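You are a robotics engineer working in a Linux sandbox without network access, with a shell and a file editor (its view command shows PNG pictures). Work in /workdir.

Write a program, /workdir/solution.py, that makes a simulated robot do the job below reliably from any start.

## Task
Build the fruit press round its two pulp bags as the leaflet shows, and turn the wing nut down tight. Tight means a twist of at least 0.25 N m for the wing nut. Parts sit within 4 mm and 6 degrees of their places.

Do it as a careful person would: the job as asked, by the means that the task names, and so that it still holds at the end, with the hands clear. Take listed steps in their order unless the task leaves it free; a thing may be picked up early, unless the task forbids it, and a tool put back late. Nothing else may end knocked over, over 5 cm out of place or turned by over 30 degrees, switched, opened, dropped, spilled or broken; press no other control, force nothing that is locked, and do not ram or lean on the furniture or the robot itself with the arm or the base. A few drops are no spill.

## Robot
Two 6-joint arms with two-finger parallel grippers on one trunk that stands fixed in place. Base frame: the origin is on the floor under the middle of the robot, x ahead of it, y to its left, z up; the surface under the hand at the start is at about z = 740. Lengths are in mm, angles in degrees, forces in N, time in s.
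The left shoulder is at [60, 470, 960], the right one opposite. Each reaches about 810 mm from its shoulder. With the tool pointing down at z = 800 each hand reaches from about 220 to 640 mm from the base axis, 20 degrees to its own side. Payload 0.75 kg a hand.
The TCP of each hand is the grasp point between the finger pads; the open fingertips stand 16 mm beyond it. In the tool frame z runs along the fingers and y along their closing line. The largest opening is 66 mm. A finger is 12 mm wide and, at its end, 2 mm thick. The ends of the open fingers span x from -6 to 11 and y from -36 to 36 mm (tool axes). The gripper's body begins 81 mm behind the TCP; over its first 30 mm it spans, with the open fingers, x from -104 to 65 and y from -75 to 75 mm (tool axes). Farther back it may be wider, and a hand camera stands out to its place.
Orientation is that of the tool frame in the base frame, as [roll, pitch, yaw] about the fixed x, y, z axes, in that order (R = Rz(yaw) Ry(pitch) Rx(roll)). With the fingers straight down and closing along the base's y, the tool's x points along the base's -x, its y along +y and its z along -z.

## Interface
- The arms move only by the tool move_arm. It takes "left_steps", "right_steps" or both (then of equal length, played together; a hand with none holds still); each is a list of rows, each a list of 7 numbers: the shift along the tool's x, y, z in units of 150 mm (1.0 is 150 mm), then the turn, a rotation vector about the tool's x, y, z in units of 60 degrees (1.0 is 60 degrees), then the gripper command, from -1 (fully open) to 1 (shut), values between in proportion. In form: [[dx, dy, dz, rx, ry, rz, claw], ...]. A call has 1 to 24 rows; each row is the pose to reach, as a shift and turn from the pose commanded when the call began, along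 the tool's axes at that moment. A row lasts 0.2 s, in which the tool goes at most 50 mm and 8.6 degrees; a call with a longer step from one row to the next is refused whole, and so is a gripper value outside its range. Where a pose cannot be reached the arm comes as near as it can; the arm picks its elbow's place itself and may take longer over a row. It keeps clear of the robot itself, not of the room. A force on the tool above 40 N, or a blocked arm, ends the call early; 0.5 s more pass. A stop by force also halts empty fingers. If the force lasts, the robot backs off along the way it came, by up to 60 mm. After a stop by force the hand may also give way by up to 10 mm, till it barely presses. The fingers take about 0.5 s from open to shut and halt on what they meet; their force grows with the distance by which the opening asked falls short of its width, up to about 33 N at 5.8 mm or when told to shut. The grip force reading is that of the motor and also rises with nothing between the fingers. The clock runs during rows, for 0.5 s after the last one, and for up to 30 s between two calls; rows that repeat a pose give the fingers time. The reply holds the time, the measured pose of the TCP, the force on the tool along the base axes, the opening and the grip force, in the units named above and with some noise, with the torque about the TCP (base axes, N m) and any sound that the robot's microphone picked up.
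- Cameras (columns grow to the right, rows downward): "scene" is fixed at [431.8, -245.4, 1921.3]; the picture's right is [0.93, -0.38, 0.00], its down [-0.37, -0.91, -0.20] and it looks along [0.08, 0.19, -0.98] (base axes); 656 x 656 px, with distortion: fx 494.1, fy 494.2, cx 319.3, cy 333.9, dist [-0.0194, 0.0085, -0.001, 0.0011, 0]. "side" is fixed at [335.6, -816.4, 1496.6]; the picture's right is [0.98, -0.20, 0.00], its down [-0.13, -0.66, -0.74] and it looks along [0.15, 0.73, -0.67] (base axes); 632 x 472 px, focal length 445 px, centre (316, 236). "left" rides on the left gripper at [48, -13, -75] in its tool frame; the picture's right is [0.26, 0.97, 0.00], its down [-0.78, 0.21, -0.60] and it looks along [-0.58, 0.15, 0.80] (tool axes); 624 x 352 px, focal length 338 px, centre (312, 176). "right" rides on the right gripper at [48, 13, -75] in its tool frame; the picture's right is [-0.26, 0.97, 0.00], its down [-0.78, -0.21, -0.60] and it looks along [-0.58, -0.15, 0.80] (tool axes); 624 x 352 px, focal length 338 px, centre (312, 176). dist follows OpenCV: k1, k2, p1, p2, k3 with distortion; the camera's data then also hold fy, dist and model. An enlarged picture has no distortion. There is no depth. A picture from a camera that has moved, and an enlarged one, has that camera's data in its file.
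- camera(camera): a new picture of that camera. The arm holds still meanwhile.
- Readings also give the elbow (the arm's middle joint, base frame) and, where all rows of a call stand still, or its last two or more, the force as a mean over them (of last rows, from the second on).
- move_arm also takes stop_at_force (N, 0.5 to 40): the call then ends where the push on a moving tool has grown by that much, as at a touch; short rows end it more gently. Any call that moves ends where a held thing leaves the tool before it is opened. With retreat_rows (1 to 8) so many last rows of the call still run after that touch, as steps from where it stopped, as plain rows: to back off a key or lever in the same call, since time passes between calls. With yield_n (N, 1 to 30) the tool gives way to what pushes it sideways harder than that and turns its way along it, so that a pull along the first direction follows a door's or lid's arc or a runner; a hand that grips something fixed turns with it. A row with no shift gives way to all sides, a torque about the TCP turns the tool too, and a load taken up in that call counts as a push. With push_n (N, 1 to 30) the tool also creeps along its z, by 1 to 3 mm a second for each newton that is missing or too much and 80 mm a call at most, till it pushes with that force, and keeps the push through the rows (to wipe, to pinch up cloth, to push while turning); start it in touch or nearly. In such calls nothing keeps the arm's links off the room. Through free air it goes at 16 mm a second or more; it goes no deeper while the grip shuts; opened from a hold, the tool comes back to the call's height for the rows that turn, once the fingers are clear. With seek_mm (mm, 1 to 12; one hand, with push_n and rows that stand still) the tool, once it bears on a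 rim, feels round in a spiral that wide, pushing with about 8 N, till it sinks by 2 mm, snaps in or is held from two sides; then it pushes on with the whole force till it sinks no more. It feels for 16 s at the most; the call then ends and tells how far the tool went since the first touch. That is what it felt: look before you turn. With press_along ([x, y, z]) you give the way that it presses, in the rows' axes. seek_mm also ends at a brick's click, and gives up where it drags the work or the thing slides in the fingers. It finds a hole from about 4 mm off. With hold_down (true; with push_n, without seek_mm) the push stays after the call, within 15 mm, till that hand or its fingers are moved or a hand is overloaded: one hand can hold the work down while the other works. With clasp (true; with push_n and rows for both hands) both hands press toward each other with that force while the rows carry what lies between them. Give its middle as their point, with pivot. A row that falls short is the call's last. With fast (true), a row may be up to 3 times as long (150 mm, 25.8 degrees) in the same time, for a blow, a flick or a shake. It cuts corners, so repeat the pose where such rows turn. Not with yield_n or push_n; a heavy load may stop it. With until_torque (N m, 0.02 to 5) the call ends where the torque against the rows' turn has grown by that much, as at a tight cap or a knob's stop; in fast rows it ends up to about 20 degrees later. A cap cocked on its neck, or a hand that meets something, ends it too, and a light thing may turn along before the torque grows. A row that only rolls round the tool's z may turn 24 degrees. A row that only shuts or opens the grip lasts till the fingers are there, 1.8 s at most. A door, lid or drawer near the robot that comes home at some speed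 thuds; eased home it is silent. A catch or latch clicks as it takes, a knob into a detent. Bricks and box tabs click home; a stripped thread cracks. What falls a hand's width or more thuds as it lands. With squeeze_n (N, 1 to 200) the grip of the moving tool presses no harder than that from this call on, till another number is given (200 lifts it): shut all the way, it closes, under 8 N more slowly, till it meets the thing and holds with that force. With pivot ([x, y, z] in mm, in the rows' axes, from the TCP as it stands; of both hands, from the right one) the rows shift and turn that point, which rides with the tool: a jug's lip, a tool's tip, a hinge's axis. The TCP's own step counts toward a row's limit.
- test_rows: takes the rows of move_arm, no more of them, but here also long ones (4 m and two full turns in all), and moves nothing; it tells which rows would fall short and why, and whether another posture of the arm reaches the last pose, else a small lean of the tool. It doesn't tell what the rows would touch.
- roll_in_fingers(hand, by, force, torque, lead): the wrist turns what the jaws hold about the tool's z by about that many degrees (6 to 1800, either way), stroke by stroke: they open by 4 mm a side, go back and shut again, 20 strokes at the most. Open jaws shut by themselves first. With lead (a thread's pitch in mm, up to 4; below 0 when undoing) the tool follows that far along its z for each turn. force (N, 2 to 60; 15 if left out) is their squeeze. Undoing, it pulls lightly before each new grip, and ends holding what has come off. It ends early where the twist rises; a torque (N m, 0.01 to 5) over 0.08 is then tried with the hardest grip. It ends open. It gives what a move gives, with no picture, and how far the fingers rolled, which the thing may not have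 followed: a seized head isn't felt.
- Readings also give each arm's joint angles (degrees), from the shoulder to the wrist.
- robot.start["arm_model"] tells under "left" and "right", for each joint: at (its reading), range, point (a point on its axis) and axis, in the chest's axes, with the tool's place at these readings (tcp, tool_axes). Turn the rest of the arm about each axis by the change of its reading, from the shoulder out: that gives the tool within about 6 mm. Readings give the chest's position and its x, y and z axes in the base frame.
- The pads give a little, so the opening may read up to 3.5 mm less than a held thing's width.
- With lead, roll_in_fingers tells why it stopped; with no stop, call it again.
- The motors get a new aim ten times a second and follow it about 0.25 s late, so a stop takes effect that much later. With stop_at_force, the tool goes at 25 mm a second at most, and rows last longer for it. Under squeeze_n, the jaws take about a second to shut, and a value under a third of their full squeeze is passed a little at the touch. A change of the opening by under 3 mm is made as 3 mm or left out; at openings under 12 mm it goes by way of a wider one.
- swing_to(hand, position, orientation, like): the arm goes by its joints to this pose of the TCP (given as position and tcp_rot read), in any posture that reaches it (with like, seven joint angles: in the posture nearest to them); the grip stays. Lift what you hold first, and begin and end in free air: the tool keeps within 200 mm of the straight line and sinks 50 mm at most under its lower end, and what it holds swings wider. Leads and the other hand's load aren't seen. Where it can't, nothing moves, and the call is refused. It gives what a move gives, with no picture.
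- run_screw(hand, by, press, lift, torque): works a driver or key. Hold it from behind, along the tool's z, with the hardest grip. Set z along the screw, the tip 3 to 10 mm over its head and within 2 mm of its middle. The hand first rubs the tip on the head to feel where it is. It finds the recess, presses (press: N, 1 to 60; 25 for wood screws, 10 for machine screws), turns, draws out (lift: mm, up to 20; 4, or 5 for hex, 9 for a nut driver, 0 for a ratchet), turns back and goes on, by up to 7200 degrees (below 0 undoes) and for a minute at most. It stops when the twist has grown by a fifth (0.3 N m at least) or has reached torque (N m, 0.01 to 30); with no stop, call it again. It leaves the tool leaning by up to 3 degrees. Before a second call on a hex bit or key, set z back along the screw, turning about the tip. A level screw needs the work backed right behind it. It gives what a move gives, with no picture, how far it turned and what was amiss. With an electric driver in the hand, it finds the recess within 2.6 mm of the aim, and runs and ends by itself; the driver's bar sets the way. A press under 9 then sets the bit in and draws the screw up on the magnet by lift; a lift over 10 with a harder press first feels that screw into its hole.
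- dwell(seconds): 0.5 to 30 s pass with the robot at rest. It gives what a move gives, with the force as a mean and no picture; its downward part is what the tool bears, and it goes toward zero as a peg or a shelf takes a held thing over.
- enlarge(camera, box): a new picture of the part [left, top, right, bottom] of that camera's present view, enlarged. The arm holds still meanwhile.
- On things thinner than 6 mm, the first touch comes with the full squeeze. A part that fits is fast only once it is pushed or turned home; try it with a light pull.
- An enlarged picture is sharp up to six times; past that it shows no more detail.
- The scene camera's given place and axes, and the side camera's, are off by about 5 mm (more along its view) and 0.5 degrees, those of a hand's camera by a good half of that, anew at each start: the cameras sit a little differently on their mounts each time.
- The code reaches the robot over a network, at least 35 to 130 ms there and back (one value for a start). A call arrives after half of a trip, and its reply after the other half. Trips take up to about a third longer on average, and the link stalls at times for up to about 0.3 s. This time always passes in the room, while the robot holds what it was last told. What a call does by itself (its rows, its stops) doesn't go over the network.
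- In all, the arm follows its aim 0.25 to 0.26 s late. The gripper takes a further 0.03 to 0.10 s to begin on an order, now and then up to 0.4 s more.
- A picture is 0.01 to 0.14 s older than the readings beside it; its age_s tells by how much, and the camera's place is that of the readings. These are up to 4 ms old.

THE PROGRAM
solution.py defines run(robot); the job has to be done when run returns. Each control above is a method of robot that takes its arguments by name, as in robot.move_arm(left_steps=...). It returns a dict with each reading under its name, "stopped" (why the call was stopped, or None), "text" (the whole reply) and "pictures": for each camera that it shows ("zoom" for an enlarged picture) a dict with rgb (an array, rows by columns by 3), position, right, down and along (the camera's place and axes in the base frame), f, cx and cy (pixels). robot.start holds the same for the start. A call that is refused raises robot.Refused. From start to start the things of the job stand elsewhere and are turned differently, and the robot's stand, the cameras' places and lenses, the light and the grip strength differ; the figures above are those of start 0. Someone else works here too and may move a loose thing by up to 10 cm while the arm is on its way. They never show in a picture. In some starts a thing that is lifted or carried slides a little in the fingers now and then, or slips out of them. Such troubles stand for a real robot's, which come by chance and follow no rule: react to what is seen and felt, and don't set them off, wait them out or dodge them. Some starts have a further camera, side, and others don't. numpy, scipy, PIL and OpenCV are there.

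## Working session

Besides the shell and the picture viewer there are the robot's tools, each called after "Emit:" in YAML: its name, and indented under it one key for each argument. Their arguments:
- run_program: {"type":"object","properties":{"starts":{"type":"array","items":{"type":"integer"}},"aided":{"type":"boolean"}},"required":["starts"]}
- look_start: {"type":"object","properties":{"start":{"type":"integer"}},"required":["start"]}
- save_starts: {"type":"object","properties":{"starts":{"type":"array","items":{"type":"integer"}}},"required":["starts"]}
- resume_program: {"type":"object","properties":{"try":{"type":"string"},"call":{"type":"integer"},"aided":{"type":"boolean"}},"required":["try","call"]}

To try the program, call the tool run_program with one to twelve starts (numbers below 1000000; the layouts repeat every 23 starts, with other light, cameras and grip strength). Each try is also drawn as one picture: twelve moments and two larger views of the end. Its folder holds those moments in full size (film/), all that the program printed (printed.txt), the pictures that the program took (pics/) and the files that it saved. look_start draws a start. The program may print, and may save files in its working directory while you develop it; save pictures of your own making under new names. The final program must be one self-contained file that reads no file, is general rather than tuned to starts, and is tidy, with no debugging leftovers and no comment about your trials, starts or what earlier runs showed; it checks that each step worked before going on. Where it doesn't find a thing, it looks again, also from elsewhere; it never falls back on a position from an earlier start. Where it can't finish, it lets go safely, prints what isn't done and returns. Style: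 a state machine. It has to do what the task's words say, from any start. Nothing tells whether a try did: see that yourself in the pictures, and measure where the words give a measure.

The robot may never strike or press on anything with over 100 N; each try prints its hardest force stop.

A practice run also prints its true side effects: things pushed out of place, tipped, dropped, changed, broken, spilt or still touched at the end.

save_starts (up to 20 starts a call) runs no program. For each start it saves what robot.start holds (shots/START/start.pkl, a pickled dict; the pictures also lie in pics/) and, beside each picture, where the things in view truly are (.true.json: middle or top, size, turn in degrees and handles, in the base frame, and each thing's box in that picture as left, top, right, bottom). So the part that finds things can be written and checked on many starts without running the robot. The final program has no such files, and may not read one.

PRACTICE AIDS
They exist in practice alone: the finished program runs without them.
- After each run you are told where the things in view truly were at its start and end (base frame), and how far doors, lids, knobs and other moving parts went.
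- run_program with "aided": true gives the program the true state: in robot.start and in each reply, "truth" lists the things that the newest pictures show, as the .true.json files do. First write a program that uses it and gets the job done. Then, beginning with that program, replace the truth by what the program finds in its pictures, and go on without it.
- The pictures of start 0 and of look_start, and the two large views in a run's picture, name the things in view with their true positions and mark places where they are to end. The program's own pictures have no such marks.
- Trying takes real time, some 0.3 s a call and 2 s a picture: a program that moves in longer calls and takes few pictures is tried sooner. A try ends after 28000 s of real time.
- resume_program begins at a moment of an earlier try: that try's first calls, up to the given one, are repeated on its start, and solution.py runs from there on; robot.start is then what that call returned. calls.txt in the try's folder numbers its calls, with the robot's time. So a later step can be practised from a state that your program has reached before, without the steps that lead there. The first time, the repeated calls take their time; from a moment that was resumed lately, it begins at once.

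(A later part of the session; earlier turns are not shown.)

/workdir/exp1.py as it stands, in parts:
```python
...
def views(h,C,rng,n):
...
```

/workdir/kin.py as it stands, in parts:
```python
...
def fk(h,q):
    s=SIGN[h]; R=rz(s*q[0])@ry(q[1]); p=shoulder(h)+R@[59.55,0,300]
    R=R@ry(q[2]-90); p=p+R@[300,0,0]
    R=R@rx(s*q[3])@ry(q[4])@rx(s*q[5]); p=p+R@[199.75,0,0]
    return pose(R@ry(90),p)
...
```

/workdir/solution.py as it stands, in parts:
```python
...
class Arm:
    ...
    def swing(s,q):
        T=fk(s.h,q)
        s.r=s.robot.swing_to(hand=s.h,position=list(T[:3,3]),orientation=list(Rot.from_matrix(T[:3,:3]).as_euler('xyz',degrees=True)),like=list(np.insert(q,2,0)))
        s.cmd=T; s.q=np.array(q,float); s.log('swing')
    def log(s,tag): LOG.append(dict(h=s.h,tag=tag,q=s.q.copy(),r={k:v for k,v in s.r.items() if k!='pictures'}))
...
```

View /workdir/tmp/m.png

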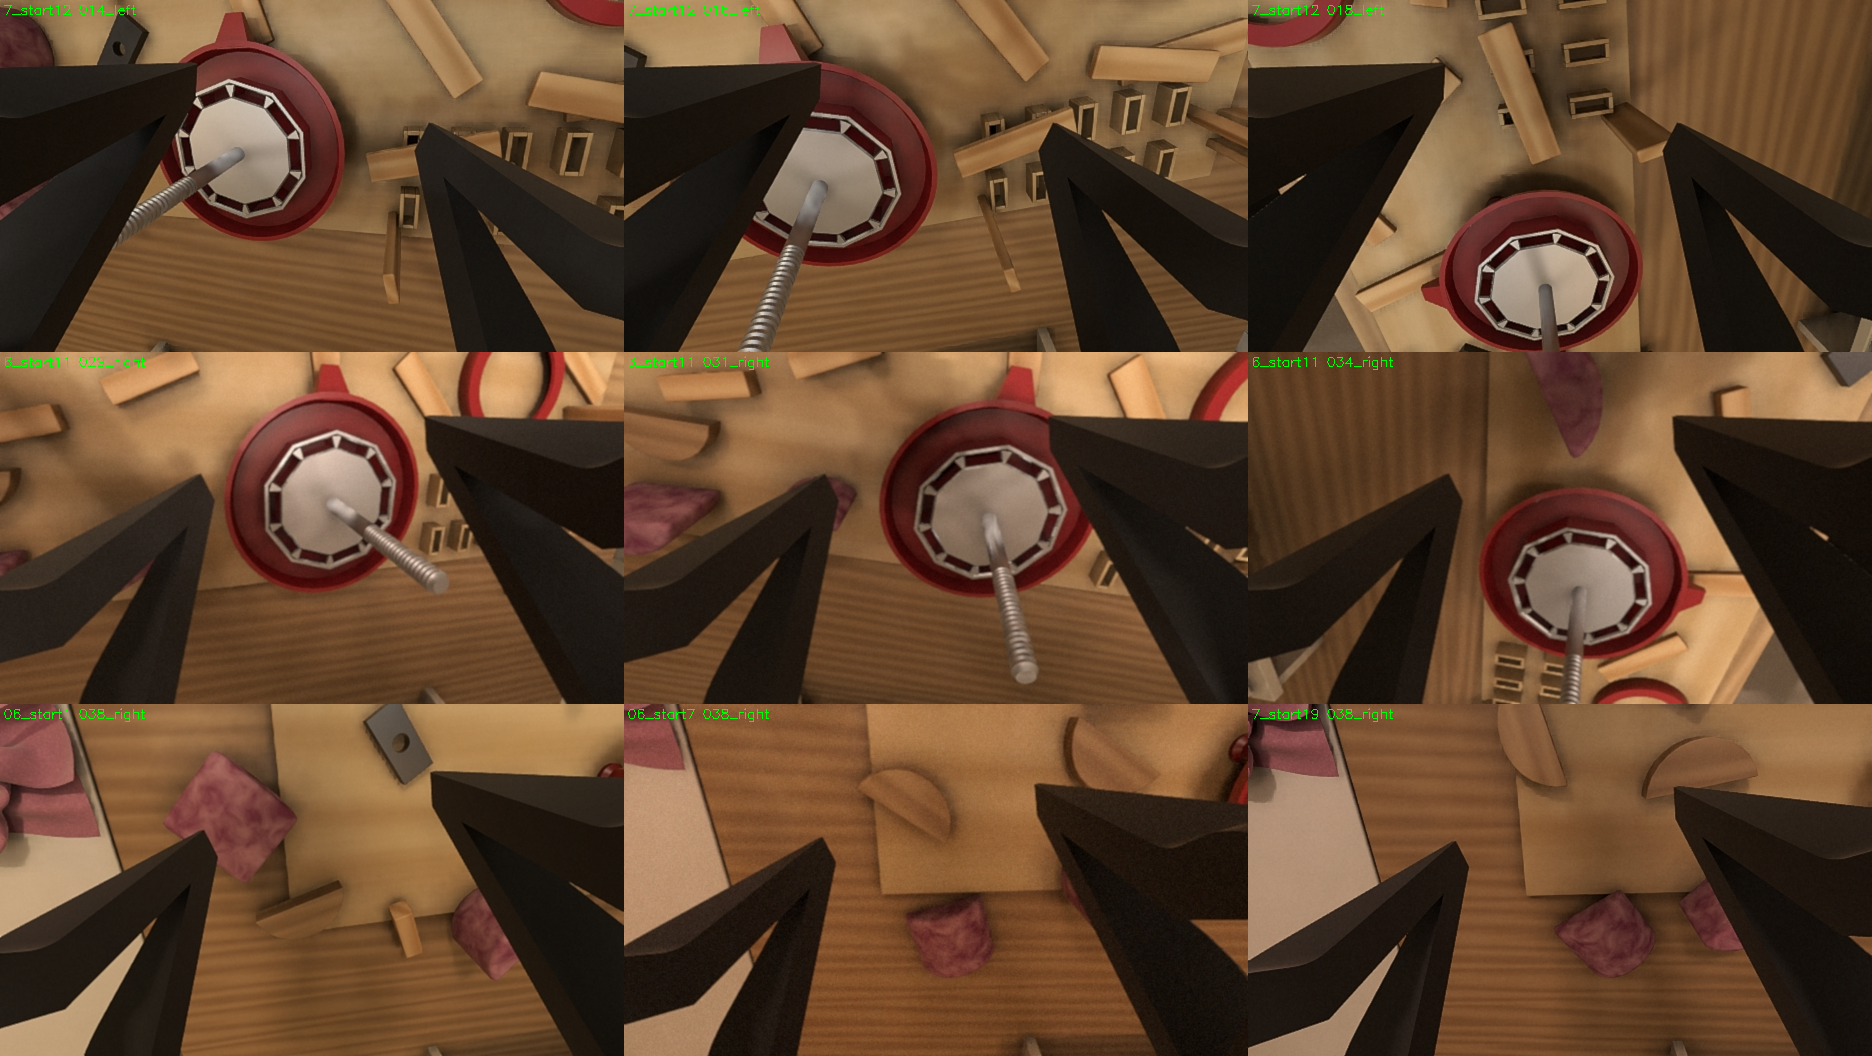

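```bash
cd /workdir && cat > src/10_geometry.py <<'EOF'
"""Builds the fruit press round its two pulp bags and turns the wing nut down tight.

Lengths are in mm and angles in degrees. The world frame has its z along the
spindle, its x away from the spout, and the heights of the robot's base frame.
A pose is a 4 x 4 matrix; most functions also take stacks of poses.
"""
import itertools

import cv2
import numpy as np
from scipy.spatial import ConvexHull
from scipy.spatial.transform import Rotation

X, Y, Z = np.eye(3)


class Trouble(Exception):
    """A step did not work out."""


# ---------------------------------------------------------------- poses

def unit(v):
    v = np.asarray(v, float)
    return v / (np.linalg.norm(v, axis=-1, keepdims=True) + 1e-12)


def rot(v):
    """Rotation matrices for rotation vectors."""
    v = np.radians(np.asarray(v, float))
    angle = np.linalg.norm(v, axis=-1)[..., None, None]
    K = np.zeros(v.shape + (3,))
    K[..., 2, 1], K[..., 0, 2], K[..., 1, 0] = v[..., 0], v[..., 1], v[..., 2]
    K = K - K.swapaxes(-1, -2)
    return np.eye(3) + np.sinc(angle / np.pi) * K + np.sinc(angle / (2 * np.pi)) ** 2 / 2 * (K @ K)


def pose(R=np.eye(3), p=(0, 0, 0)):
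    R, p = np.asarray(R, float), np.asarray(p, float)
    T = np.zeros(np.broadcast_shapes(R.shape[:-2], p.shape[:-1]) + (4, 4))
    T[..., :3, :3], T[..., :3, 3], T[..., 3, 3] = R, p, 1
    return T


def shift(p):
    return pose(p=p)


def turn(axis, angle):
    return pose(rot(np.multiply.outer(angle, axis)))


def inv(T):
    R = T[..., :3, :3].swapaxes(-1, -2)
    return pose(R, -(R @ T[..., :3, 3:])[..., 0])


def motion(d):
    """The pose for six numbers: a shift and a rotation vector."""
    d = np.asarray(d, float)
    return pose(rot(d[..., 3:]), d[..., :3])


def twist(T):
    """The six numbers of a pose; the inverse of motion."""
    v = Rotation.from_matrix(T[..., :3, :3].reshape(-1, 3, 3)).as_rotvec(degrees=True)
    return np.concatenate([T[..., :3, 3], v.reshape(T.shape[:-2] + (3,))], -1)


def apply(T, points):
    return points @ T[..., :3, :3].swapaxes(-1, -2) + T[..., None, :3, 3]


def heading(angle):
    angle = np.radians(angle)
    return np.stack([np.cos(angle), np.sin(angle), 0 * angle], -1)


def angle_between(a, b):
    return np.degrees(np.arccos(np.clip((unit(a) * unit(b)).sum(-1), -1, 1)))


def between(A, B, parts):
    """Poses on the straight way from A to B."""
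    return A @ motion(np.multiply.outer(parts, twist(inv(A) @ B)))


def spread(sigmas):
    return np.diag(np.square(np.asarray(sigmas, float)))


# ---------------------------------------------------------------- shapes

class Solids:
    """Convex bodies, each given by its planes, with a ball that holds it."""
    PLANES = 16

    def __init__(self, planes=np.zeros((0, PLANES, 4)), balls=np.zeros((0, 4))):
        self.planes, self.balls = planes, balls

    @classmethod
    def hull(cls, points):
        points = np.asarray(points, float)
        planes = np.unique(ConvexHull(points).equations.round(4), axis=0)
        assert len(planes) <= cls.PLANES
        middle = (points.min(0) + points.max(0)) / 2
        ball = np.append(middle, np.linalg.norm(points - middle, axis=1).max())
        return cls(np.resize(planes, (1, cls.PLANES, 4)), ball[None])

    @classmethod
    def prism(cls, outline, low, high):
        return cls.hull([(x, y, z) for x, y in outline for z in (low, high)])

    @classmethod
    def box(cls, xs, ys, zs):
        return cls.hull(list(itertools.product(xs, ys, zs)))

    @classmethod
    def ring(cls, inner, outer, low, high, count=20):
        a, b = circle(inner, count), circle(outer, count)
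        return cls.union(cls.prism([a[i - 1], a[i], b[i], b[i - 1]], low, high) for i in range(count))

    @classmethod
    def union(cls, many):
        many = [cls(), *many]
        return cls(np.concatenate([s.planes for s in many]), np.concatenate([s.balls for s in many]))

    def __add__(self, other):
        return Solids.union([self, other])

    def at(self, T):
        return Solids(self.planes @ inv(T), np.c_[apply(T, self.balls[:, :3]), self.balls[:, 3]])

    def grown(self, margin):
        return Solids(self.planes - [0, 0, 0, margin], self.balls + [0, 0, 0, 2 * max(margin, 0)])

    def distance(self, points, reach=60.0):
        """How far points lie outside of the bodies (below zero: inside), up to reach."""
        flat = points.reshape(-1, 3)
        result = np.full(len(flat), reach, np.float32)
        gap = np.maximum(np.maximum(flat.min(0) - self.balls[:, :3], self.balls[:, :3] - flat.max(0)), 0)
        near = np.linalg.norm(gap, axis=1) < self.balls[:, 3] + reach
        columns = np.vstack([flat.T, np.ones(len(flat))]).astype(np.float32)
        for planes in self.planes[near].astype(np.float32):
            np.minimum(result, (planes @ columns).max(0), out=result)
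        return result.reshape(points.shape[:-1])

    def hide(self, points, eye):
        """Which of the points cannot be seen from the eye."""
        rays = points - eye
        length = np.linalg.norm(rays, axis=1, keepdims=True)
        towards = self.balls[:, :3] - eye
        along = rays / length @ towards.T
        radius = self.balls[:, 3]
        ray, body = np.nonzero(((towards ** 2).sum(1) - along ** 2 < radius ** 2)
                               & (along > -radius) & (along < length + radius))
        planes = self.planes[body]
        start = planes[..., :3] @ eye + planes[..., 3]
        rate = (planes[..., :3] @ rays[ray][..., None])[..., 0] + 1e-9
        crossing = -start / rate
        enter = np.where(rate < 0, crossing, 0).max(1, initial=0)
        leave = np.where(rate > 0, crossing, 1).min(1, initial=1)
        hidden = np.zeros(len(points), bool)
        hidden[ray[enter < leave]] = True
        return hidden


class Edges:
    """Short stretches of edge: middle, half the stretch, and the normals of the faces that meet there."""

    def __init__(self, table):
        self.table = np.reshape(table, (-1, 4, 3))
        self.points, self.halves, self.first, self.second = self.table.swapaxes(0, 1)
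        self.sharp = (self.first * self.second).sum(1) < 0.9

    @classmethod
    def line(cls, a, b, first, second, step=7.0):
        a, b = np.asarray(a, float), np.asarray(b, float)
        count = max(1, round(np.linalg.norm(b - a) / step))
        half = (b - a) / count / 2
        return cls([(a + (2 * i + 1) * half, half, first, second) for i in range(count)])

    @classmethod
    def wall(cls, outline, low, high, rims="top foot sides", step=7.0):
        """The edges of an upright wall; its outline runs anticlockwise, or clockwise round a hole."""
        corners = np.c_[outline, np.zeros(len(outline))]
        after = np.roll(corners, -1, 0)
        normals = unit(np.cross(after - corners, Z))
        lines = []
        for a, b, normal, before in zip(corners, after, normals, np.roll(normals, 1, 0)):
            if "top" in rims:
                lines.append(cls.line(a + high * Z, b + high * Z, Z, normal, step))
            if "foot" in rims:
                lines.append(cls.line(a + low * Z, b + low * Z, -Z, normal, step))
            if "sides" in rims:
                lines.append(cls.line(a + low * Z, a + high * Z, before, normal, step))
        return cls.union(lines)

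    @classmethod
    def union(cls, many):
        return cls(np.concatenate([e.table for e in many]))

    def __add__(self, other):
        return Edges.union([self, other])

    def __getitem__(self, which):
        return Edges(self.table[which])

    def __len__(self):
        return len(self.table)

    def at(self, T):
        table = self.table @ T[:3, :3].T
        table[:, 0] += T[:3, 3]
        return Edges(table)

    def facing(self, eye):
        """Which stretches show as a line from the eye, or from each of a stack of eyes."""
        a = eye @ self.first.T > (self.points * self.first).sum(1)
        b = eye @ self.second.T > (self.points * self.second).sum(1)
        return (a != b) | (a & self.sharp)


def circle(radius, count=32):
    return radius * heading(np.arange(count) * 360 / count)[:, :2]


def oblong(x, y):
    return np.array([(x, y), (-x, y), (-x, -y), (x, -y)]) / 2


def segment(radius, cut, count=14):
    """The outline of a disc beyond a straight cut, about its own middle, with the round side toward x."""
    end = np.degrees(np.arccos(cut / radius))
    return radius * heading(np.linspace(-end, end, count))[:, :2] - [(radius + cut) / 2, 0]
EOF
cat > src/20_kit.py <<'EOF'


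# ---------------------------------------------------------------- the kit

TABLE, MAT, RACK = 740.0, 752.0, 776.0
RING, FLOOR, SLOT_FLOOR, SPINDLE_TOP = 819.0, 819.0, 795.0, 982.0
MAT_OUTLINE = oblong(330, 860) + [-50, 0]
SOCKETS = [oblong(39.4, 19.4) + [38 + x, 260 + y] for x in (-33, 33) for y in range(-92, 93, 46)]


def decagon(apothem):
    return circle(apothem / np.cos(np.radians(18)), 10)


PRESS = Solids.union([
    Solids.prism(circle(106, 14), 780, 809.5),
    Solids.prism(decagon(67.8), 800, RING),
    Solids.prism(oblong(28, 30) + [-116, 0], 785, 803),
    *(Solids.prism(circle(11, 8) + 92 * heading(a)[:2], MAT, 785) for a in (60, 180, 300)),
])
SPINDLE = Solids.prism(circle(7.2, 12), FLOOR, SPINDLE_TOP)
BENCH = Solids.union([
    Solids.box((-255, 600), (-900, 600), (TABLE - 40, TABLE)),
    Solids.prism(MAT_OUTLINE, TABLE - 10, MAT),
    *(Solids.prism(outline, MAT - 10, RACK) for outline in SOCKETS),
])
FIXTURES = PRESS + SPINDLE + BENCH

PRESS_EDGES = Edges.union([
    Edges.wall(decagon(67.8), 0, RING, "top"),
    Edges.wall(decagon(52.8), 0, FLOOR, "top"),
    Edges.wall(circle(104, 64), 0, 809.5, "top", 12),
    Edges.wall(circle(99, 64)[::-1], 0, 809.5, "top", 12),
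    Edges.wall(circle(7, 24), FLOOR + 10, SPINDLE_TOP - 4, "sides", 10),
])
BENCH_EDGES = Edges.union([
    Edges.wall(MAT_OUTLINE, 0, MAT, "top", 16),
    *(Edges.wall(outline, 0, RACK, "top", 14) for outline in SOCKETS),
])
LANDMARKS = PRESS_EDGES + BENCH_EDGES
EOF
cat > src/30_vision.py <<'EOF'


# ---------------------------------------------------------------- pictures

def shades(rgb):
    """Log brightness and two colour differences; a change of light or colour cast only shifts them."""
    logs = np.log(cv2.GaussianBlur(rgb.astype(np.float32), (0, 0), 0.7) + 12)
    return cv2.transform(logs, np.array([[0.33, 0.34, 0.33], [1.2, -1.2, 0], [0, 0.7, -0.7]], np.float32))


def edginess(slope):
    return slope ** 2 / (slope ** 2 + 0.03 ** 2)


def camera_pose(picture):
    u, _, v = np.linalg.svd(np.column_stack([picture[k] for k in ("right", "down", "along")]))
    return pose(u @ v, picture["position"])


class View:
    """A picture with its camera's pose in the world, and the bodies of the robot that cover it."""
    BINS = 8

    def __init__(self, image, T, focal, centre, cover=Solids()):
        self.image, self.T, self.focal, self.cover = image, T, focal, cover
        self.centre = np.asarray(centre, float)
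        self.size = np.array(image.shape[1::-1])
        self.maps = {}

    @classmethod
    def of(cls, picture, T, cover=Solids()):
        return cls(shades(picture["rgb"]), T, picture["f"], (picture["cx"] - 0.5, picture["cy"] - 0.5), cover)

    @classmethod
    def overhead(cls, views, xs, ys, scale=1.3):
        """Pictures taken from one spot, joined into one that looks straight down on a part of the bench."""
        T = pose(np.diag([1, -1, -1]), views[0].eye)
        size = (int((xs[1] - xs[0]) * scale), int((ys[1] - ys[0]) * scale))
        focal = scale * (T[2, 3] - MAT)
        centre = (scale * (T[0, 3] - xs[0]), scale * (ys[1] - T[1, 3]))
        joined = cls(np.zeros((size[1], size[0], 3), np.float32), T, focal, centre, views[0].cover)
        filled = np.zeros(size[::-1], bool)
        for view in views:
            H = joined.lens @ T[:3, :3].T @ view.T[:3, :3] @ np.linalg.inv(view.lens)
            image = cv2.warpPerspective(view.image, H, size, borderMode=cv2.BORDER_REPLICATE)
            inside = np.pad(np.ones(view.size[::-1] - 6, np.uint8), 3)
            inside = cv2.warpPerspective(inside, H, size, flags=cv2.INTER_NEAREST) > 0
            shared = inside & filled
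            if shared.sum() > 500:
                image += np.median((joined.image[shared] - image[shared])[::7], axis=0)
            joined.image[inside & ~filled] = image[inside & ~filled]
            filled |= inside
        joined.image[~filled] = joined.image[filled][::50].mean(0)
        return joined

    @property
    def eye(self):
        return self.T[:3, 3]

    @property
    def lens(self):
        return np.array([[self.focal, 0, self.centre[0]], [0, self.focal, self.centre[1]], [0, 0, 1]])

    def project(self, points):
        local = (points - self.eye) @ self.T[:3, :3]
        return self.focal * local[..., :2] / np.maximum(local[..., 2:], 1e-3) + self.centre

    def on_level(self, pixels, height):
        """The points at a height that the pixels show."""
        rays = np.concatenate([(pixels - self.centre) / self.focal, np.ones(pixels.shape[:-1] + (1,))], -1)
        rays = rays @ self.T[:3, :3].T
        return self.eye + rays * ((height - self.eye[2]) / rays[..., 2])[..., None]

    def inside(self, pixels, border=3):
        return ((pixels > border) & (pixels < self.size - 1 - border)).all(-1)

    def shown(self, edges, cover=Solids()):
        """Which of the edges (world frame) are in the picture and not hidden."""
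        good = edges.facing(self.eye) & self.inside(self.project(edges.points))
        good[good] = ~(self.cover + cover).hide(edges.points[good], self.eye)
        return good

    def colours(self, points):
        pixels = np.clip(self.project(points).round().astype(int), 0, self.size - 1)
        return self.image[pixels[..., 1], pixels[..., 0]]

    def edge_map(self, level):
        """Edge strength for each direction, shrunk by 2 ** level and widened by one of its cells."""
        if not self.maps:
            gx, gy = (cv2.Sobel(self.image, -1, i, 1 - i, scale=1 / 8) for i in (1, 0))
            xx, xy, yy = (cv2.GaussianBlur(cv2.transform(m, np.ones((1, 3), np.float32)), (0, 0), 0.8)
                          for m in (gx * gx, gx * gy, gy * gy))
            slope = np.sqrt(cv2.magnitude(xx - yy, 2 * xy))
            across = cv2.phase(xx - yy, 2 * xy) / 2
            v, u = np.indices(slope.shape, np.float32)
            du, dv = np.cos(across), np.sin(across)
            crest = (slope > 0.008) & (slope >= np.maximum(cv2.remap(slope, u + du, v + dv, cv2.INTER_LINEAR),
                                                           cv2.remap(slope, u - du, v - dv, cv2.INTER_LINEAR)))
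            off = np.abs((across[crest][:, None] * self.BINS / np.pi - np.arange(self.BINS)) % self.BINS
                         - self.BINS / 2)
            thin = np.zeros(slope.shape + (self.BINS,), np.uint8)
            thin[crest] = 255 * edginess(slope[crest])[:, None] * np.clip(2.4 - 2 * off, 0, 1)
            self.maps["thin"] = thin
        if level not in self.maps:
            cell = 2 ** level
            pooled = cv2.dilate(self.maps["thin"], np.ones((cell, cell)), anchor=(0, 0))[::cell, ::cell]
            wide = cv2.dilate(pooled, np.ones((3, 3)))
            soft = cv2.addWeighted(wide, 0.75, cv2.blur(wide, (3, 3)), 0.25, 0)
            self.maps[level] = cv2.addWeighted(soft, 1.0, cv2.blur(wide, (11, 11)), -0.5, 0)
        return self.maps[level]

    def rate(self, edges, poses, slack, own_side=False):
        """Summed edge strength and number of stretches for each pose of the edges, to within slack mm."""
        depth = np.linalg.norm(apply(poses[0], edges.points).mean(0) - self.eye)
        level = int(np.clip(round(np.log2(slack * self.focal / depth / 1.5)), 0, 4))
        table = self.edge_map(level)
        P = (self.lens @ (inv(self.T) @ poses)[:, :3]).astype(np.float32)
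        u, v, w = (P[:, :, :3] @ edges.points.T.astype(np.float32) + P[:, :, 3:]).swapaxes(0, 1)
        du, dv, dw = (P[:, :, :3] @ edges.halves.T.astype(np.float32)).swapaxes(0, 1)
        w = np.maximum(w, 1e-3)
        u, v = u / w, v / w
        way = np.rint(np.arctan2(dv - v * dw, du - u * dw) * (self.BINS / np.pi)).astype(int) % self.BINS
        good = (u > 0) & (v > 0) & (u < self.size[0] - 1) & (v < self.size[1] - 1)
        if own_side:
            good &= edges.facing(apply(inv(poses), self.eye[None])[:, 0])
        u, v = ((c * good + 0.5).astype(int) >> level for c in (u, v))
        return (table[v, u, way] * good).sum(1) / 255, good.sum(1)

    def probe(self, edges, slack):
        """For each stretch (world frame): its normal in the picture, the offset in pixels of the likeliest
        edge along that normal, and how clear that edge is."""
        middle = self.project(edges.points)
        half = self.project(edges.points + edges.halves) - middle
        normal = unit(half[:, ::-1] * [1, -1])
        slack = np.maximum(slack * self.focal / np.linalg.norm(edges.points - self.eye, axis=1), 1.0)[:, None]
        reach = int(min(2.2 * slack.max(), 30)) + 2
        steps = np.arange(-reach, reach + 1.0)
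        grid = (middle[:, None, None] + np.linspace(-0.7, 0.7, 4)[:, None, None] * half[:, None, None]
                + steps[:, None] * normal[:, None, None]).astype(np.float32).reshape(len(middle), -1, 2)
        strip = cv2.remap(self.image, grid, None, cv2.INTER_LINEAR, borderMode=cv2.BORDER_REPLICATE)
        strip = strip.reshape(len(middle), 4, -1, 3).sum(1)
        change = strip[:, 2:] - strip[:, :-2]
        slope = np.sqrt(np.einsum("ijk,ijk->ij", change, change)) / 8
        low, mid, high = slope[:, :-2], slope[:, 1:-1], slope[:, 2:]
        offset = steps[2:-2] + np.clip((high - low) / (4 * mid - 2 * low - 2 * high + 1e-9), -0.5, 0.5)
        clear = edginess(mid) * ((mid >= low) & (mid >= high))
        best = np.arange(len(middle)), (clear * mid ** 0.25 * np.exp(-0.5 * (offset / slack) ** 2)).argmax(1)
        return normal, offset[best], clear[best] * np.exp(-0.5 * (offset[best] / slack[:, 0]) ** 2)


class Fit:
    """Moves a set of edges until they lie on the edges in some views.

    The pose is frame @ motion(d) @ inv(frame) @ start, where d has the given covariance beforehand.
    """

    def __init__(self, edges, start, views, frame, covariance, cover=Solids(), body=Solids()):
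        self.edges, self.views, self.frame, self.covariance = edges, views, frame, covariance
        self.cover, self.body = cover, body.grown(-0.8)
        self.local = inv(frame) @ start
        self.prior = np.linalg.inv(covariance)
        self.d, self.information = np.zeros(6), np.zeros((6, 6))
        self.support = self.count = 0.0

    @property
    def pose(self):
        return self.frame @ motion(self.d) @ self.local

    @property
    def quality(self):
        return self.support / (self.count + 2)

    @property
    def doubt(self):
        """The covariance of d that is left after the fit."""
        return np.linalg.inv(self.information + self.prior)

    def seen(self, least=3):
        T = self.pose
        placed, cover = self.edges.at(T), self.cover + self.body.at(T)
        pairs = [(view, self.edges[view.shown(placed, cover)]) for view in self.views]
        return [(view, edges) for view, edges in pairs if len(edges) >= least]

    def search(self, slacks, count=600, keep=4):
        """Random trials that close in on the best poses; gives a few distinct values of d."""
        random = np.random.default_rng(0)
        root = np.linalg.cholesky(self.covariance)
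        seen = [(view, edges[::1 + len(edges) // 160]) for view, edges in self.seen()]
        total = sum(len(edges) for _, edges in seen) + 1
        trials = np.vstack([np.linalg.solve(root, self.d), random.normal(size=(3 * count, 6))])
        for slack, scatter in zip(slacks, (0.4, 0.25, 0.15, 0.08, 0.05)):
            poses = self.frame @ motion(trials @ root.T) @ self.local
            score = sum((view.rate(edges, poses, slack)[0] / total for view, edges in seen),
                        -0.003 * (trials ** 2).sum(1))
            elite = trials[np.argsort(-score)[:24]]
            trials = np.vstack([elite, np.repeat(elite, count // 24, 0)])
            trials[24:] += scatter * random.normal(size=trials[24:].shape) * (random.random(trials[24:].shape) < 0.6)
        places = apply(self.frame @ motion(elite @ root.T) @ self.local, self.edges.points[::7])
        chosen = []
        for i, place in enumerate(places):
            if all(np.abs(place - places[j]).max() > 2 * slacks[-1] for j in chosen):
                chosen.append(i)
        return elite[chosen[:keep]] @ root.T

    def refine(self, slacks, tolerance=0.25):
        """Gauss-Newton steps on the offsets to the nearest edges, with a search width for each step."""
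        for step, slack in enumerate(slacks):
            if step % 3 == 0:
                seen = self.seen()
            F = self.frame @ motion(self.d)
            H, g = np.zeros((6, 6)), np.zeros(6)
            self.support = self.count = 0.0
            for view, edges in seen:
                placed = edges.at(F @ self.local)
                normal, offset, weight = view.probe(placed, slack)
                ray = (placed.points - view.eye) @ view.T[:3, :3]
                scale = view.focal / ray[:, 2]
                push = np.c_[normal, -(normal * ray[:, :2]).sum(1) / ray[:, 2]] @ view.T[:3, :3].T * scale[:, None]
                push, lever = push @ self.frame[:3, :3], (placed.points - F[:3, 3]) @ self.frame[:3, :3]
                J = np.hstack([push, np.radians(np.cross(lever, push))])
                weighted = J.T * (weight / (0.5 ** 2 + (tolerance * scale) ** 2) / 4)
                H += weighted @ J
                g += weighted @ offset
                self.support += weight.sum()
                self.count += len(weight)
            self.information = H
            self.d = self.d + np.linalg.solve(H + self.prior, g - self.prior @ self.d)
        return self

    def solve(self, coarse, fine=(2, 1.4, 1, 0.7, 0.5, 0.5), count=600, keep=4):
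        """Searches coarsely, refines each find, and keeps the best."""
        results = []
        for self.d in [self.d, *self.search(coarse, count, keep)]:
            self.refine(fine)
            merit = self.support - 0.25 * self.count - 0.3 * self.d @ self.prior @ self.d
            results.append((merit, self.d, self.information, self.support, self.count))
        _, self.d, self.information, self.support, self.count = max(results, key=lambda r: r[0])
        return self
EOF
cat > src/40_arm_model.py <<'EOF'


# ---------------------------------------------------------------- the arms' geometry

HANDS = ("left", "right")
SIDE = {"left": 1, "right": -1}
OTHER = {"left": "right", "right": "left"}
OFFSET, UPPER_ARM, FOREARM, HAND = 59.55, 300.0, 300.0, 199.75
LOWEST = np.array([-170, -100, 27, -171, -100, -171.0])
HIGHEST = np.array([170, 66, 172, 171, 122, 171.0])
PARKED = np.array([0, -60, 122, 0, 112, 0.0])
FULL_OPENING = 66.0


def links(hand, q):
    """The frames of the six joints and of the tool, in the robot's base frame."""
    side = SIDE[hand]
    T = shift((60, 470 * side, 960))
    frames = []
    for joint, (step, axis) in enumerate((((0, 0, 0), -side * Z), ((0, 0, 0), Y), ((OFFSET, 0, UPPER_ARM), Y),
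                                          ((0, 0, 0), -side * X), ((FOREARM, 0, 0), Y), ((0, 0, 0), -side * X))):
        T = T @ pose(rot(np.multiply.outer(q[..., joint] - 90 * (joint == 2), axis)), step)
        frames.append(T)
    return frames + [T @ pose(rot(90 * Y), HAND * X)]


def forward(hand, q):
    return links(hand, q)[-1]


def axes(hand, frames):
    """The direction and a point of each joint's axis."""
    signs = (-SIDE[hand], 1, 1, -SIDE[hand], 1, -SIDE[hand])
    return (np.stack([s * T[..., :3, c] for T, s, c in zip(frames, signs, (2, 1, 1, 0, 1, 0))], -2),
            np.stack([T[..., :3, 3] for T in frames[:6]], -2))


def jacobian(hand, q):
    """Shift of the TCP and turn of the tool for one degree of each joint, along the base axes."""
    frames = links(hand, q)
    axis, point = axes(hand, frames)
    lever = np.radians(np.cross(axis, frames[-1][..., None, :3, 3] - point))
    return np.concatenate([lever, axis], -1).swapaxes(-1, -2)


def gravity(hand, q, load=0.0):
    """The torque (N m) of the links' weight and of a load (kg) at the TCP about each joint."""
    frames = links(hand, q)
    axis, point = axes(hand, frames)
    torque = np.zeros(q.shape)
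    for joint, mass, place in ((1, 0.79, (21, 0, 226)), (3, 0.73, (187, 0, 0)), (5, 0.96, (103, 0, 18)),
                               (5, load, (HAND, 0, 0))):
        lever = apply(frames[joint], np.array([place], float)) - point
        moment = lever[..., 0] * axis[..., 1] - lever[..., 1] * axis[..., 0]
        torque[..., :joint + 1] += 9.81e-3 * mass * moment[..., :joint + 1]
    return torque


def inverse(hand, T):
    """Both wrist postures (second last axis) for tool poses in the base frame; NaN beyond reach."""
    side = -SIDE[hand]
    wrist = T[..., :3, 3] - HAND * T[..., :3, 2] - (60, -470 * side, 960)
    span, upper = np.linalg.norm(wrist, axis=-1), np.hypot(OFFSET, UPPER_ARM)
    crook = np.arctan2(OFFSET, UPPER_ARM)
    waist = np.arctan2(wrist[..., 1], wrist[..., 0])
    with np.errstate(invalid="ignore"):
        shoulder = (np.arccos(wrist[..., 2] / span) - crook
                    - np.arccos((upper ** 2 + span ** 2 - FOREARM ** 2) / (2 * upper * span)))
        elbow = np.pi + crook - np.arccos((upper ** 2 + FOREARM ** 2 - span ** 2) / (2 * upper * FOREARM))
    forearm = (rot(np.multiply.outer(np.degrees(waist), Z))
               @ rot(np.multiply.outer(np.degrees(shoulder + elbow) - 90, Y)))
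    M = forearm.swapaxes(-1, -2) @ T[..., :3, :3] @ rot(-90 * Y)
    return np.degrees(np.stack([np.stack([
        side * waist, shoulder, elbow, side * np.arctan2(flip * M[..., 1, 0], -flip * M[..., 2, 0]),
        flip * np.arccos(np.clip(M[..., 0, 0], -1, 1)), side * np.arctan2(flip * M[..., 0, 1], flip * M[..., 0, 2]),
    ], -1) for flip in (1, -1)], -2))


def joints_near(hand, q, T):
    """The joint angles close to q that give the tool pose T (base frame)."""
    for _ in range(3):
        now, J = forward(hand, q), jacobian(hand, q)
        error = np.append(T[:3, 3] - now[:3, 3], twist(T @ inv(now))[3:])
        q = q + np.linalg.solve(J.T @ J + 0.002 * np.eye(6), J.T @ error)
    return q


class Calibration:
    """Where an arm truly is for its joint readings, learnt from the poses that its camera finds.

    The unknowns are the pose of the arm's base, an offset of each joint, how far the joints
    bend under weight, and the camera's seat on the hand.
    """
    SIGMAS = np.array([5, 5, 4, 0.5, 0.5, 0.6, 0.6, 1.0, 1.2, 2.0, 2.0, 6.0, 0.04, 0.06, 0.5, 0.5,
                       3, 3, 3, 0.35, 0.35, 0.35])
    SCATTER = spread([0.35] * 3 + [0.08] * 3)

    def __init__(self, hand, base, mount):
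        self.hand, self.base, self.given_mount = hand, base, mount
        self.values = np.zeros(len(self.SIGMAS))
        self.covariance = spread(self.SIGMAS)
        self.sightings = []

    def placement(self, values):
        shoulder = shift((60, 470 * SIDE[self.hand], 960))
        return self.base @ shoulder @ motion(values[..., :6]) @ inv(shoulder)

    def bend(self, q, values):
        softness = np.zeros(values.shape[:-1] + (6,))
        softness[..., 1:5] = values[..., 12:16]
        return values[..., 6:12] + softness * (gravity(self.hand, q) - [0, 7, 4, 0, 0, 0])

    @property
    def mount(self):
        return self.given_mount @ motion(self.values[16:])

    def frames(self, q):
        placement = self.placement(self.values)
        return [placement @ T for T in links(self.hand, q + self.bend(q, self.values))]

    def tool(self, q):
        return self.frames(q)[-1]

    def joints(self, T):
        """The readings (two wrist postures) at which the tool has the world pose T; NaN where it cannot."""
        q = inverse(self.hand, inv(self.placement(self.values)) @ T)
        q = q - self.bend(q, self.values)
        return np.where(((q > LOWEST) & (q < HIGHEST)).all(-1, keepdims=True), q, np.nan)

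    def camera(self, q):
        """The camera's poses at the readings q, and how they change with each unknown."""
        values = self.values + 1e-3 * np.vstack([np.zeros(len(self.values)), np.eye(len(self.values))])[:, None]
        T = (self.placement(values) @ forward(self.hand, q + self.bend(q, values))
             @ self.given_mount @ motion(values[..., 16:]))
        return T[0], twist(inv(T[0]) @ T[1:]).transpose(1, 2, 0) / 1e-3

    def expect(self, q):
        """The camera's pose at the readings q, with its covariance."""
        T, J = self.camera(q[None])
        return T[0], J[0] @ self.covariance @ J[0].T + self.SCATTER

    def learn(self, q, T, information):
        weight = information @ np.linalg.inv(np.eye(6) + self.SCATTER @ information)
        self.sightings = self.sightings[:10] + self.sightings[10:][-40:] + [(q, T, weight)]
        readings, found, weights = map(np.array, zip(*self.sightings))
        prior = np.linalg.inv(spread(self.SIGMAS))
        for step in range(3):
            T, J = self.camera(readings)
            error = twist(inv(T) @ found)[..., None]
            misfit = error.swapaxes(1, 2) @ weights @ error
            weighted = J.swapaxes(1, 2) @ weights / (1 + misfit * (step > 0) / 20)
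            self.covariance = np.linalg.inv((weighted @ J).sum(0) + prior)
            self.values = self.values + self.covariance @ ((weighted @ error).sum(0)[:, 0] - prior @ self.values)


# The outline of a finger: for each z, from and to which x it goes and its outer face beyond the pad's.
FINGER = np.array([(16, 0.5, 10.5, 2), (0, -6, 11.5, 9), (-35, -19, 17, 23), (-62, -27, 28, 26), (-78, -20, 22, 26)])
FINGER_SLANT = 0.085


def finger_points(zs, across):
    """Points on the inner and outer face of the finger on the +y side, with the jaws shut."""
    low, high, outer = (np.interp(-zs, -FINGER[:, 0], FINGER[:, i]) for i in (1, 2, 3))
    return np.array([(x, y, z) for z, a, b, o in zip(zs, low, high, outer)
                     for x in np.linspace(a, b, across) for y in (FINGER_SLANT * (16 - z), o)])


FINGER_SOLID = Solids.union(Solids.hull(finger_points(FINGER[i:i + 2, 0], 2)) for i in range(len(FINGER) - 1))
FINGER_DOTS = np.vstack([finger_points(np.array([16, 12, 7, 1, -6, -14.0]), 3),
                         finger_points(np.array([-23, -33, -43, -53, -63, -72.0]), 5)])
HAND_SOLID = Solids.union([Solids.box((-33, 30), (-75, 75), (-106, -78)), Solids.box((-104, -33), (-22, 22), (-130, -85)),
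                           Solids.box((-36, 30), (-38, 38), (-215, -106))])
HAND_BALLS = np.array(
    [(x, y, -92, 16) for x in (-19, 0, 16) for y in np.linspace(-63, 63, 7)]
    + [(x, y, z, 17) for x, z in ((-89, -99), (-92, -117), (-70, -107), (-72, -120)) for y in (-9, 9)]
    + [(-45, 0, -116, 17), (-5, 0, -120, 28), (0, 0, -155, 42), (0, 0, -195, 36)])
FOREARM_BALLS = np.array([(x, 0, 0, 34) for x in range(0, 281, 40)], float)
FOREARM_SOLID = Solids.box((0, FOREARM + 20), (-32, 32), (-32, 32))
UPPER_ARM_SOLID = Solids.box((-40, 80), (-45, 45), (-60, UPPER_ARM + 30))


def finger_solids(opening):
    finger = FINGER_SOLID.at(shift(opening / 2 * Y))
    return finger + finger.at(np.diag([1.0, -1, 1, 1]))


def hand_balls(hand, opening):
    """Points and radii that fill the gripper, in the tool frame."""
    finger = np.c_[FINGER_DOTS + opening / 2 * Y, np.zeros(len(FINGER_DOTS))]
    camera = [(53, -13 * SIDE[hand], -80, 13), (36, -10 * SIDE[hand], -84, 7)]
    return np.vstack([finger, finger * [1, -1, 1, 1], HAND_BALLS, camera])


def hand_solids(hand, opening):
    side = -SIDE[hand]
    return finger_solids(opening) + HAND_SOLID + Solids.box((25, 65), (2 * side, 24 * side), (-92, -69))
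EOF
cat > build.sh <<'EOF'
#!/bin/bash
# usage: build.sh [extra dev files]; lib.py = the sources alone, solution.py = sources + extras
cd /workdir; cat src/*.py > lib.py; cat lib.py "$@" > solution.py
EOF
chmod +x build.sh; ./build.sh; python3 -c "
import time;t=time.time()
from lib import *
import kin
print(time.time()-t,len(LANDMARKS))
q=np.array([30,20,70,40,50,60.])
for h in HANDS: print(np.abs(forward(h,q)-kin.fk(h,q)).max(), inverse(h,forward(h,q)).round(2), gravity(h,q).round(2))
"
```

```text
0.5719740390777588 828
2.2737367544323206e-13 [[  30.   20.   70.   40.   50.   60.]
 [  30.   20.   70. -140.  -50. -120.]] [ 0.    8.23  4.85 -0.33  0.53  0.13]
2.2737367544323206e-13 [[  30.   20.   70.   40.   50.   60.]
 [  30.   20.   70. -140.  -50. -120.]] [ 0.    8.23  4.85 -0.33  0.53  0.13]
```

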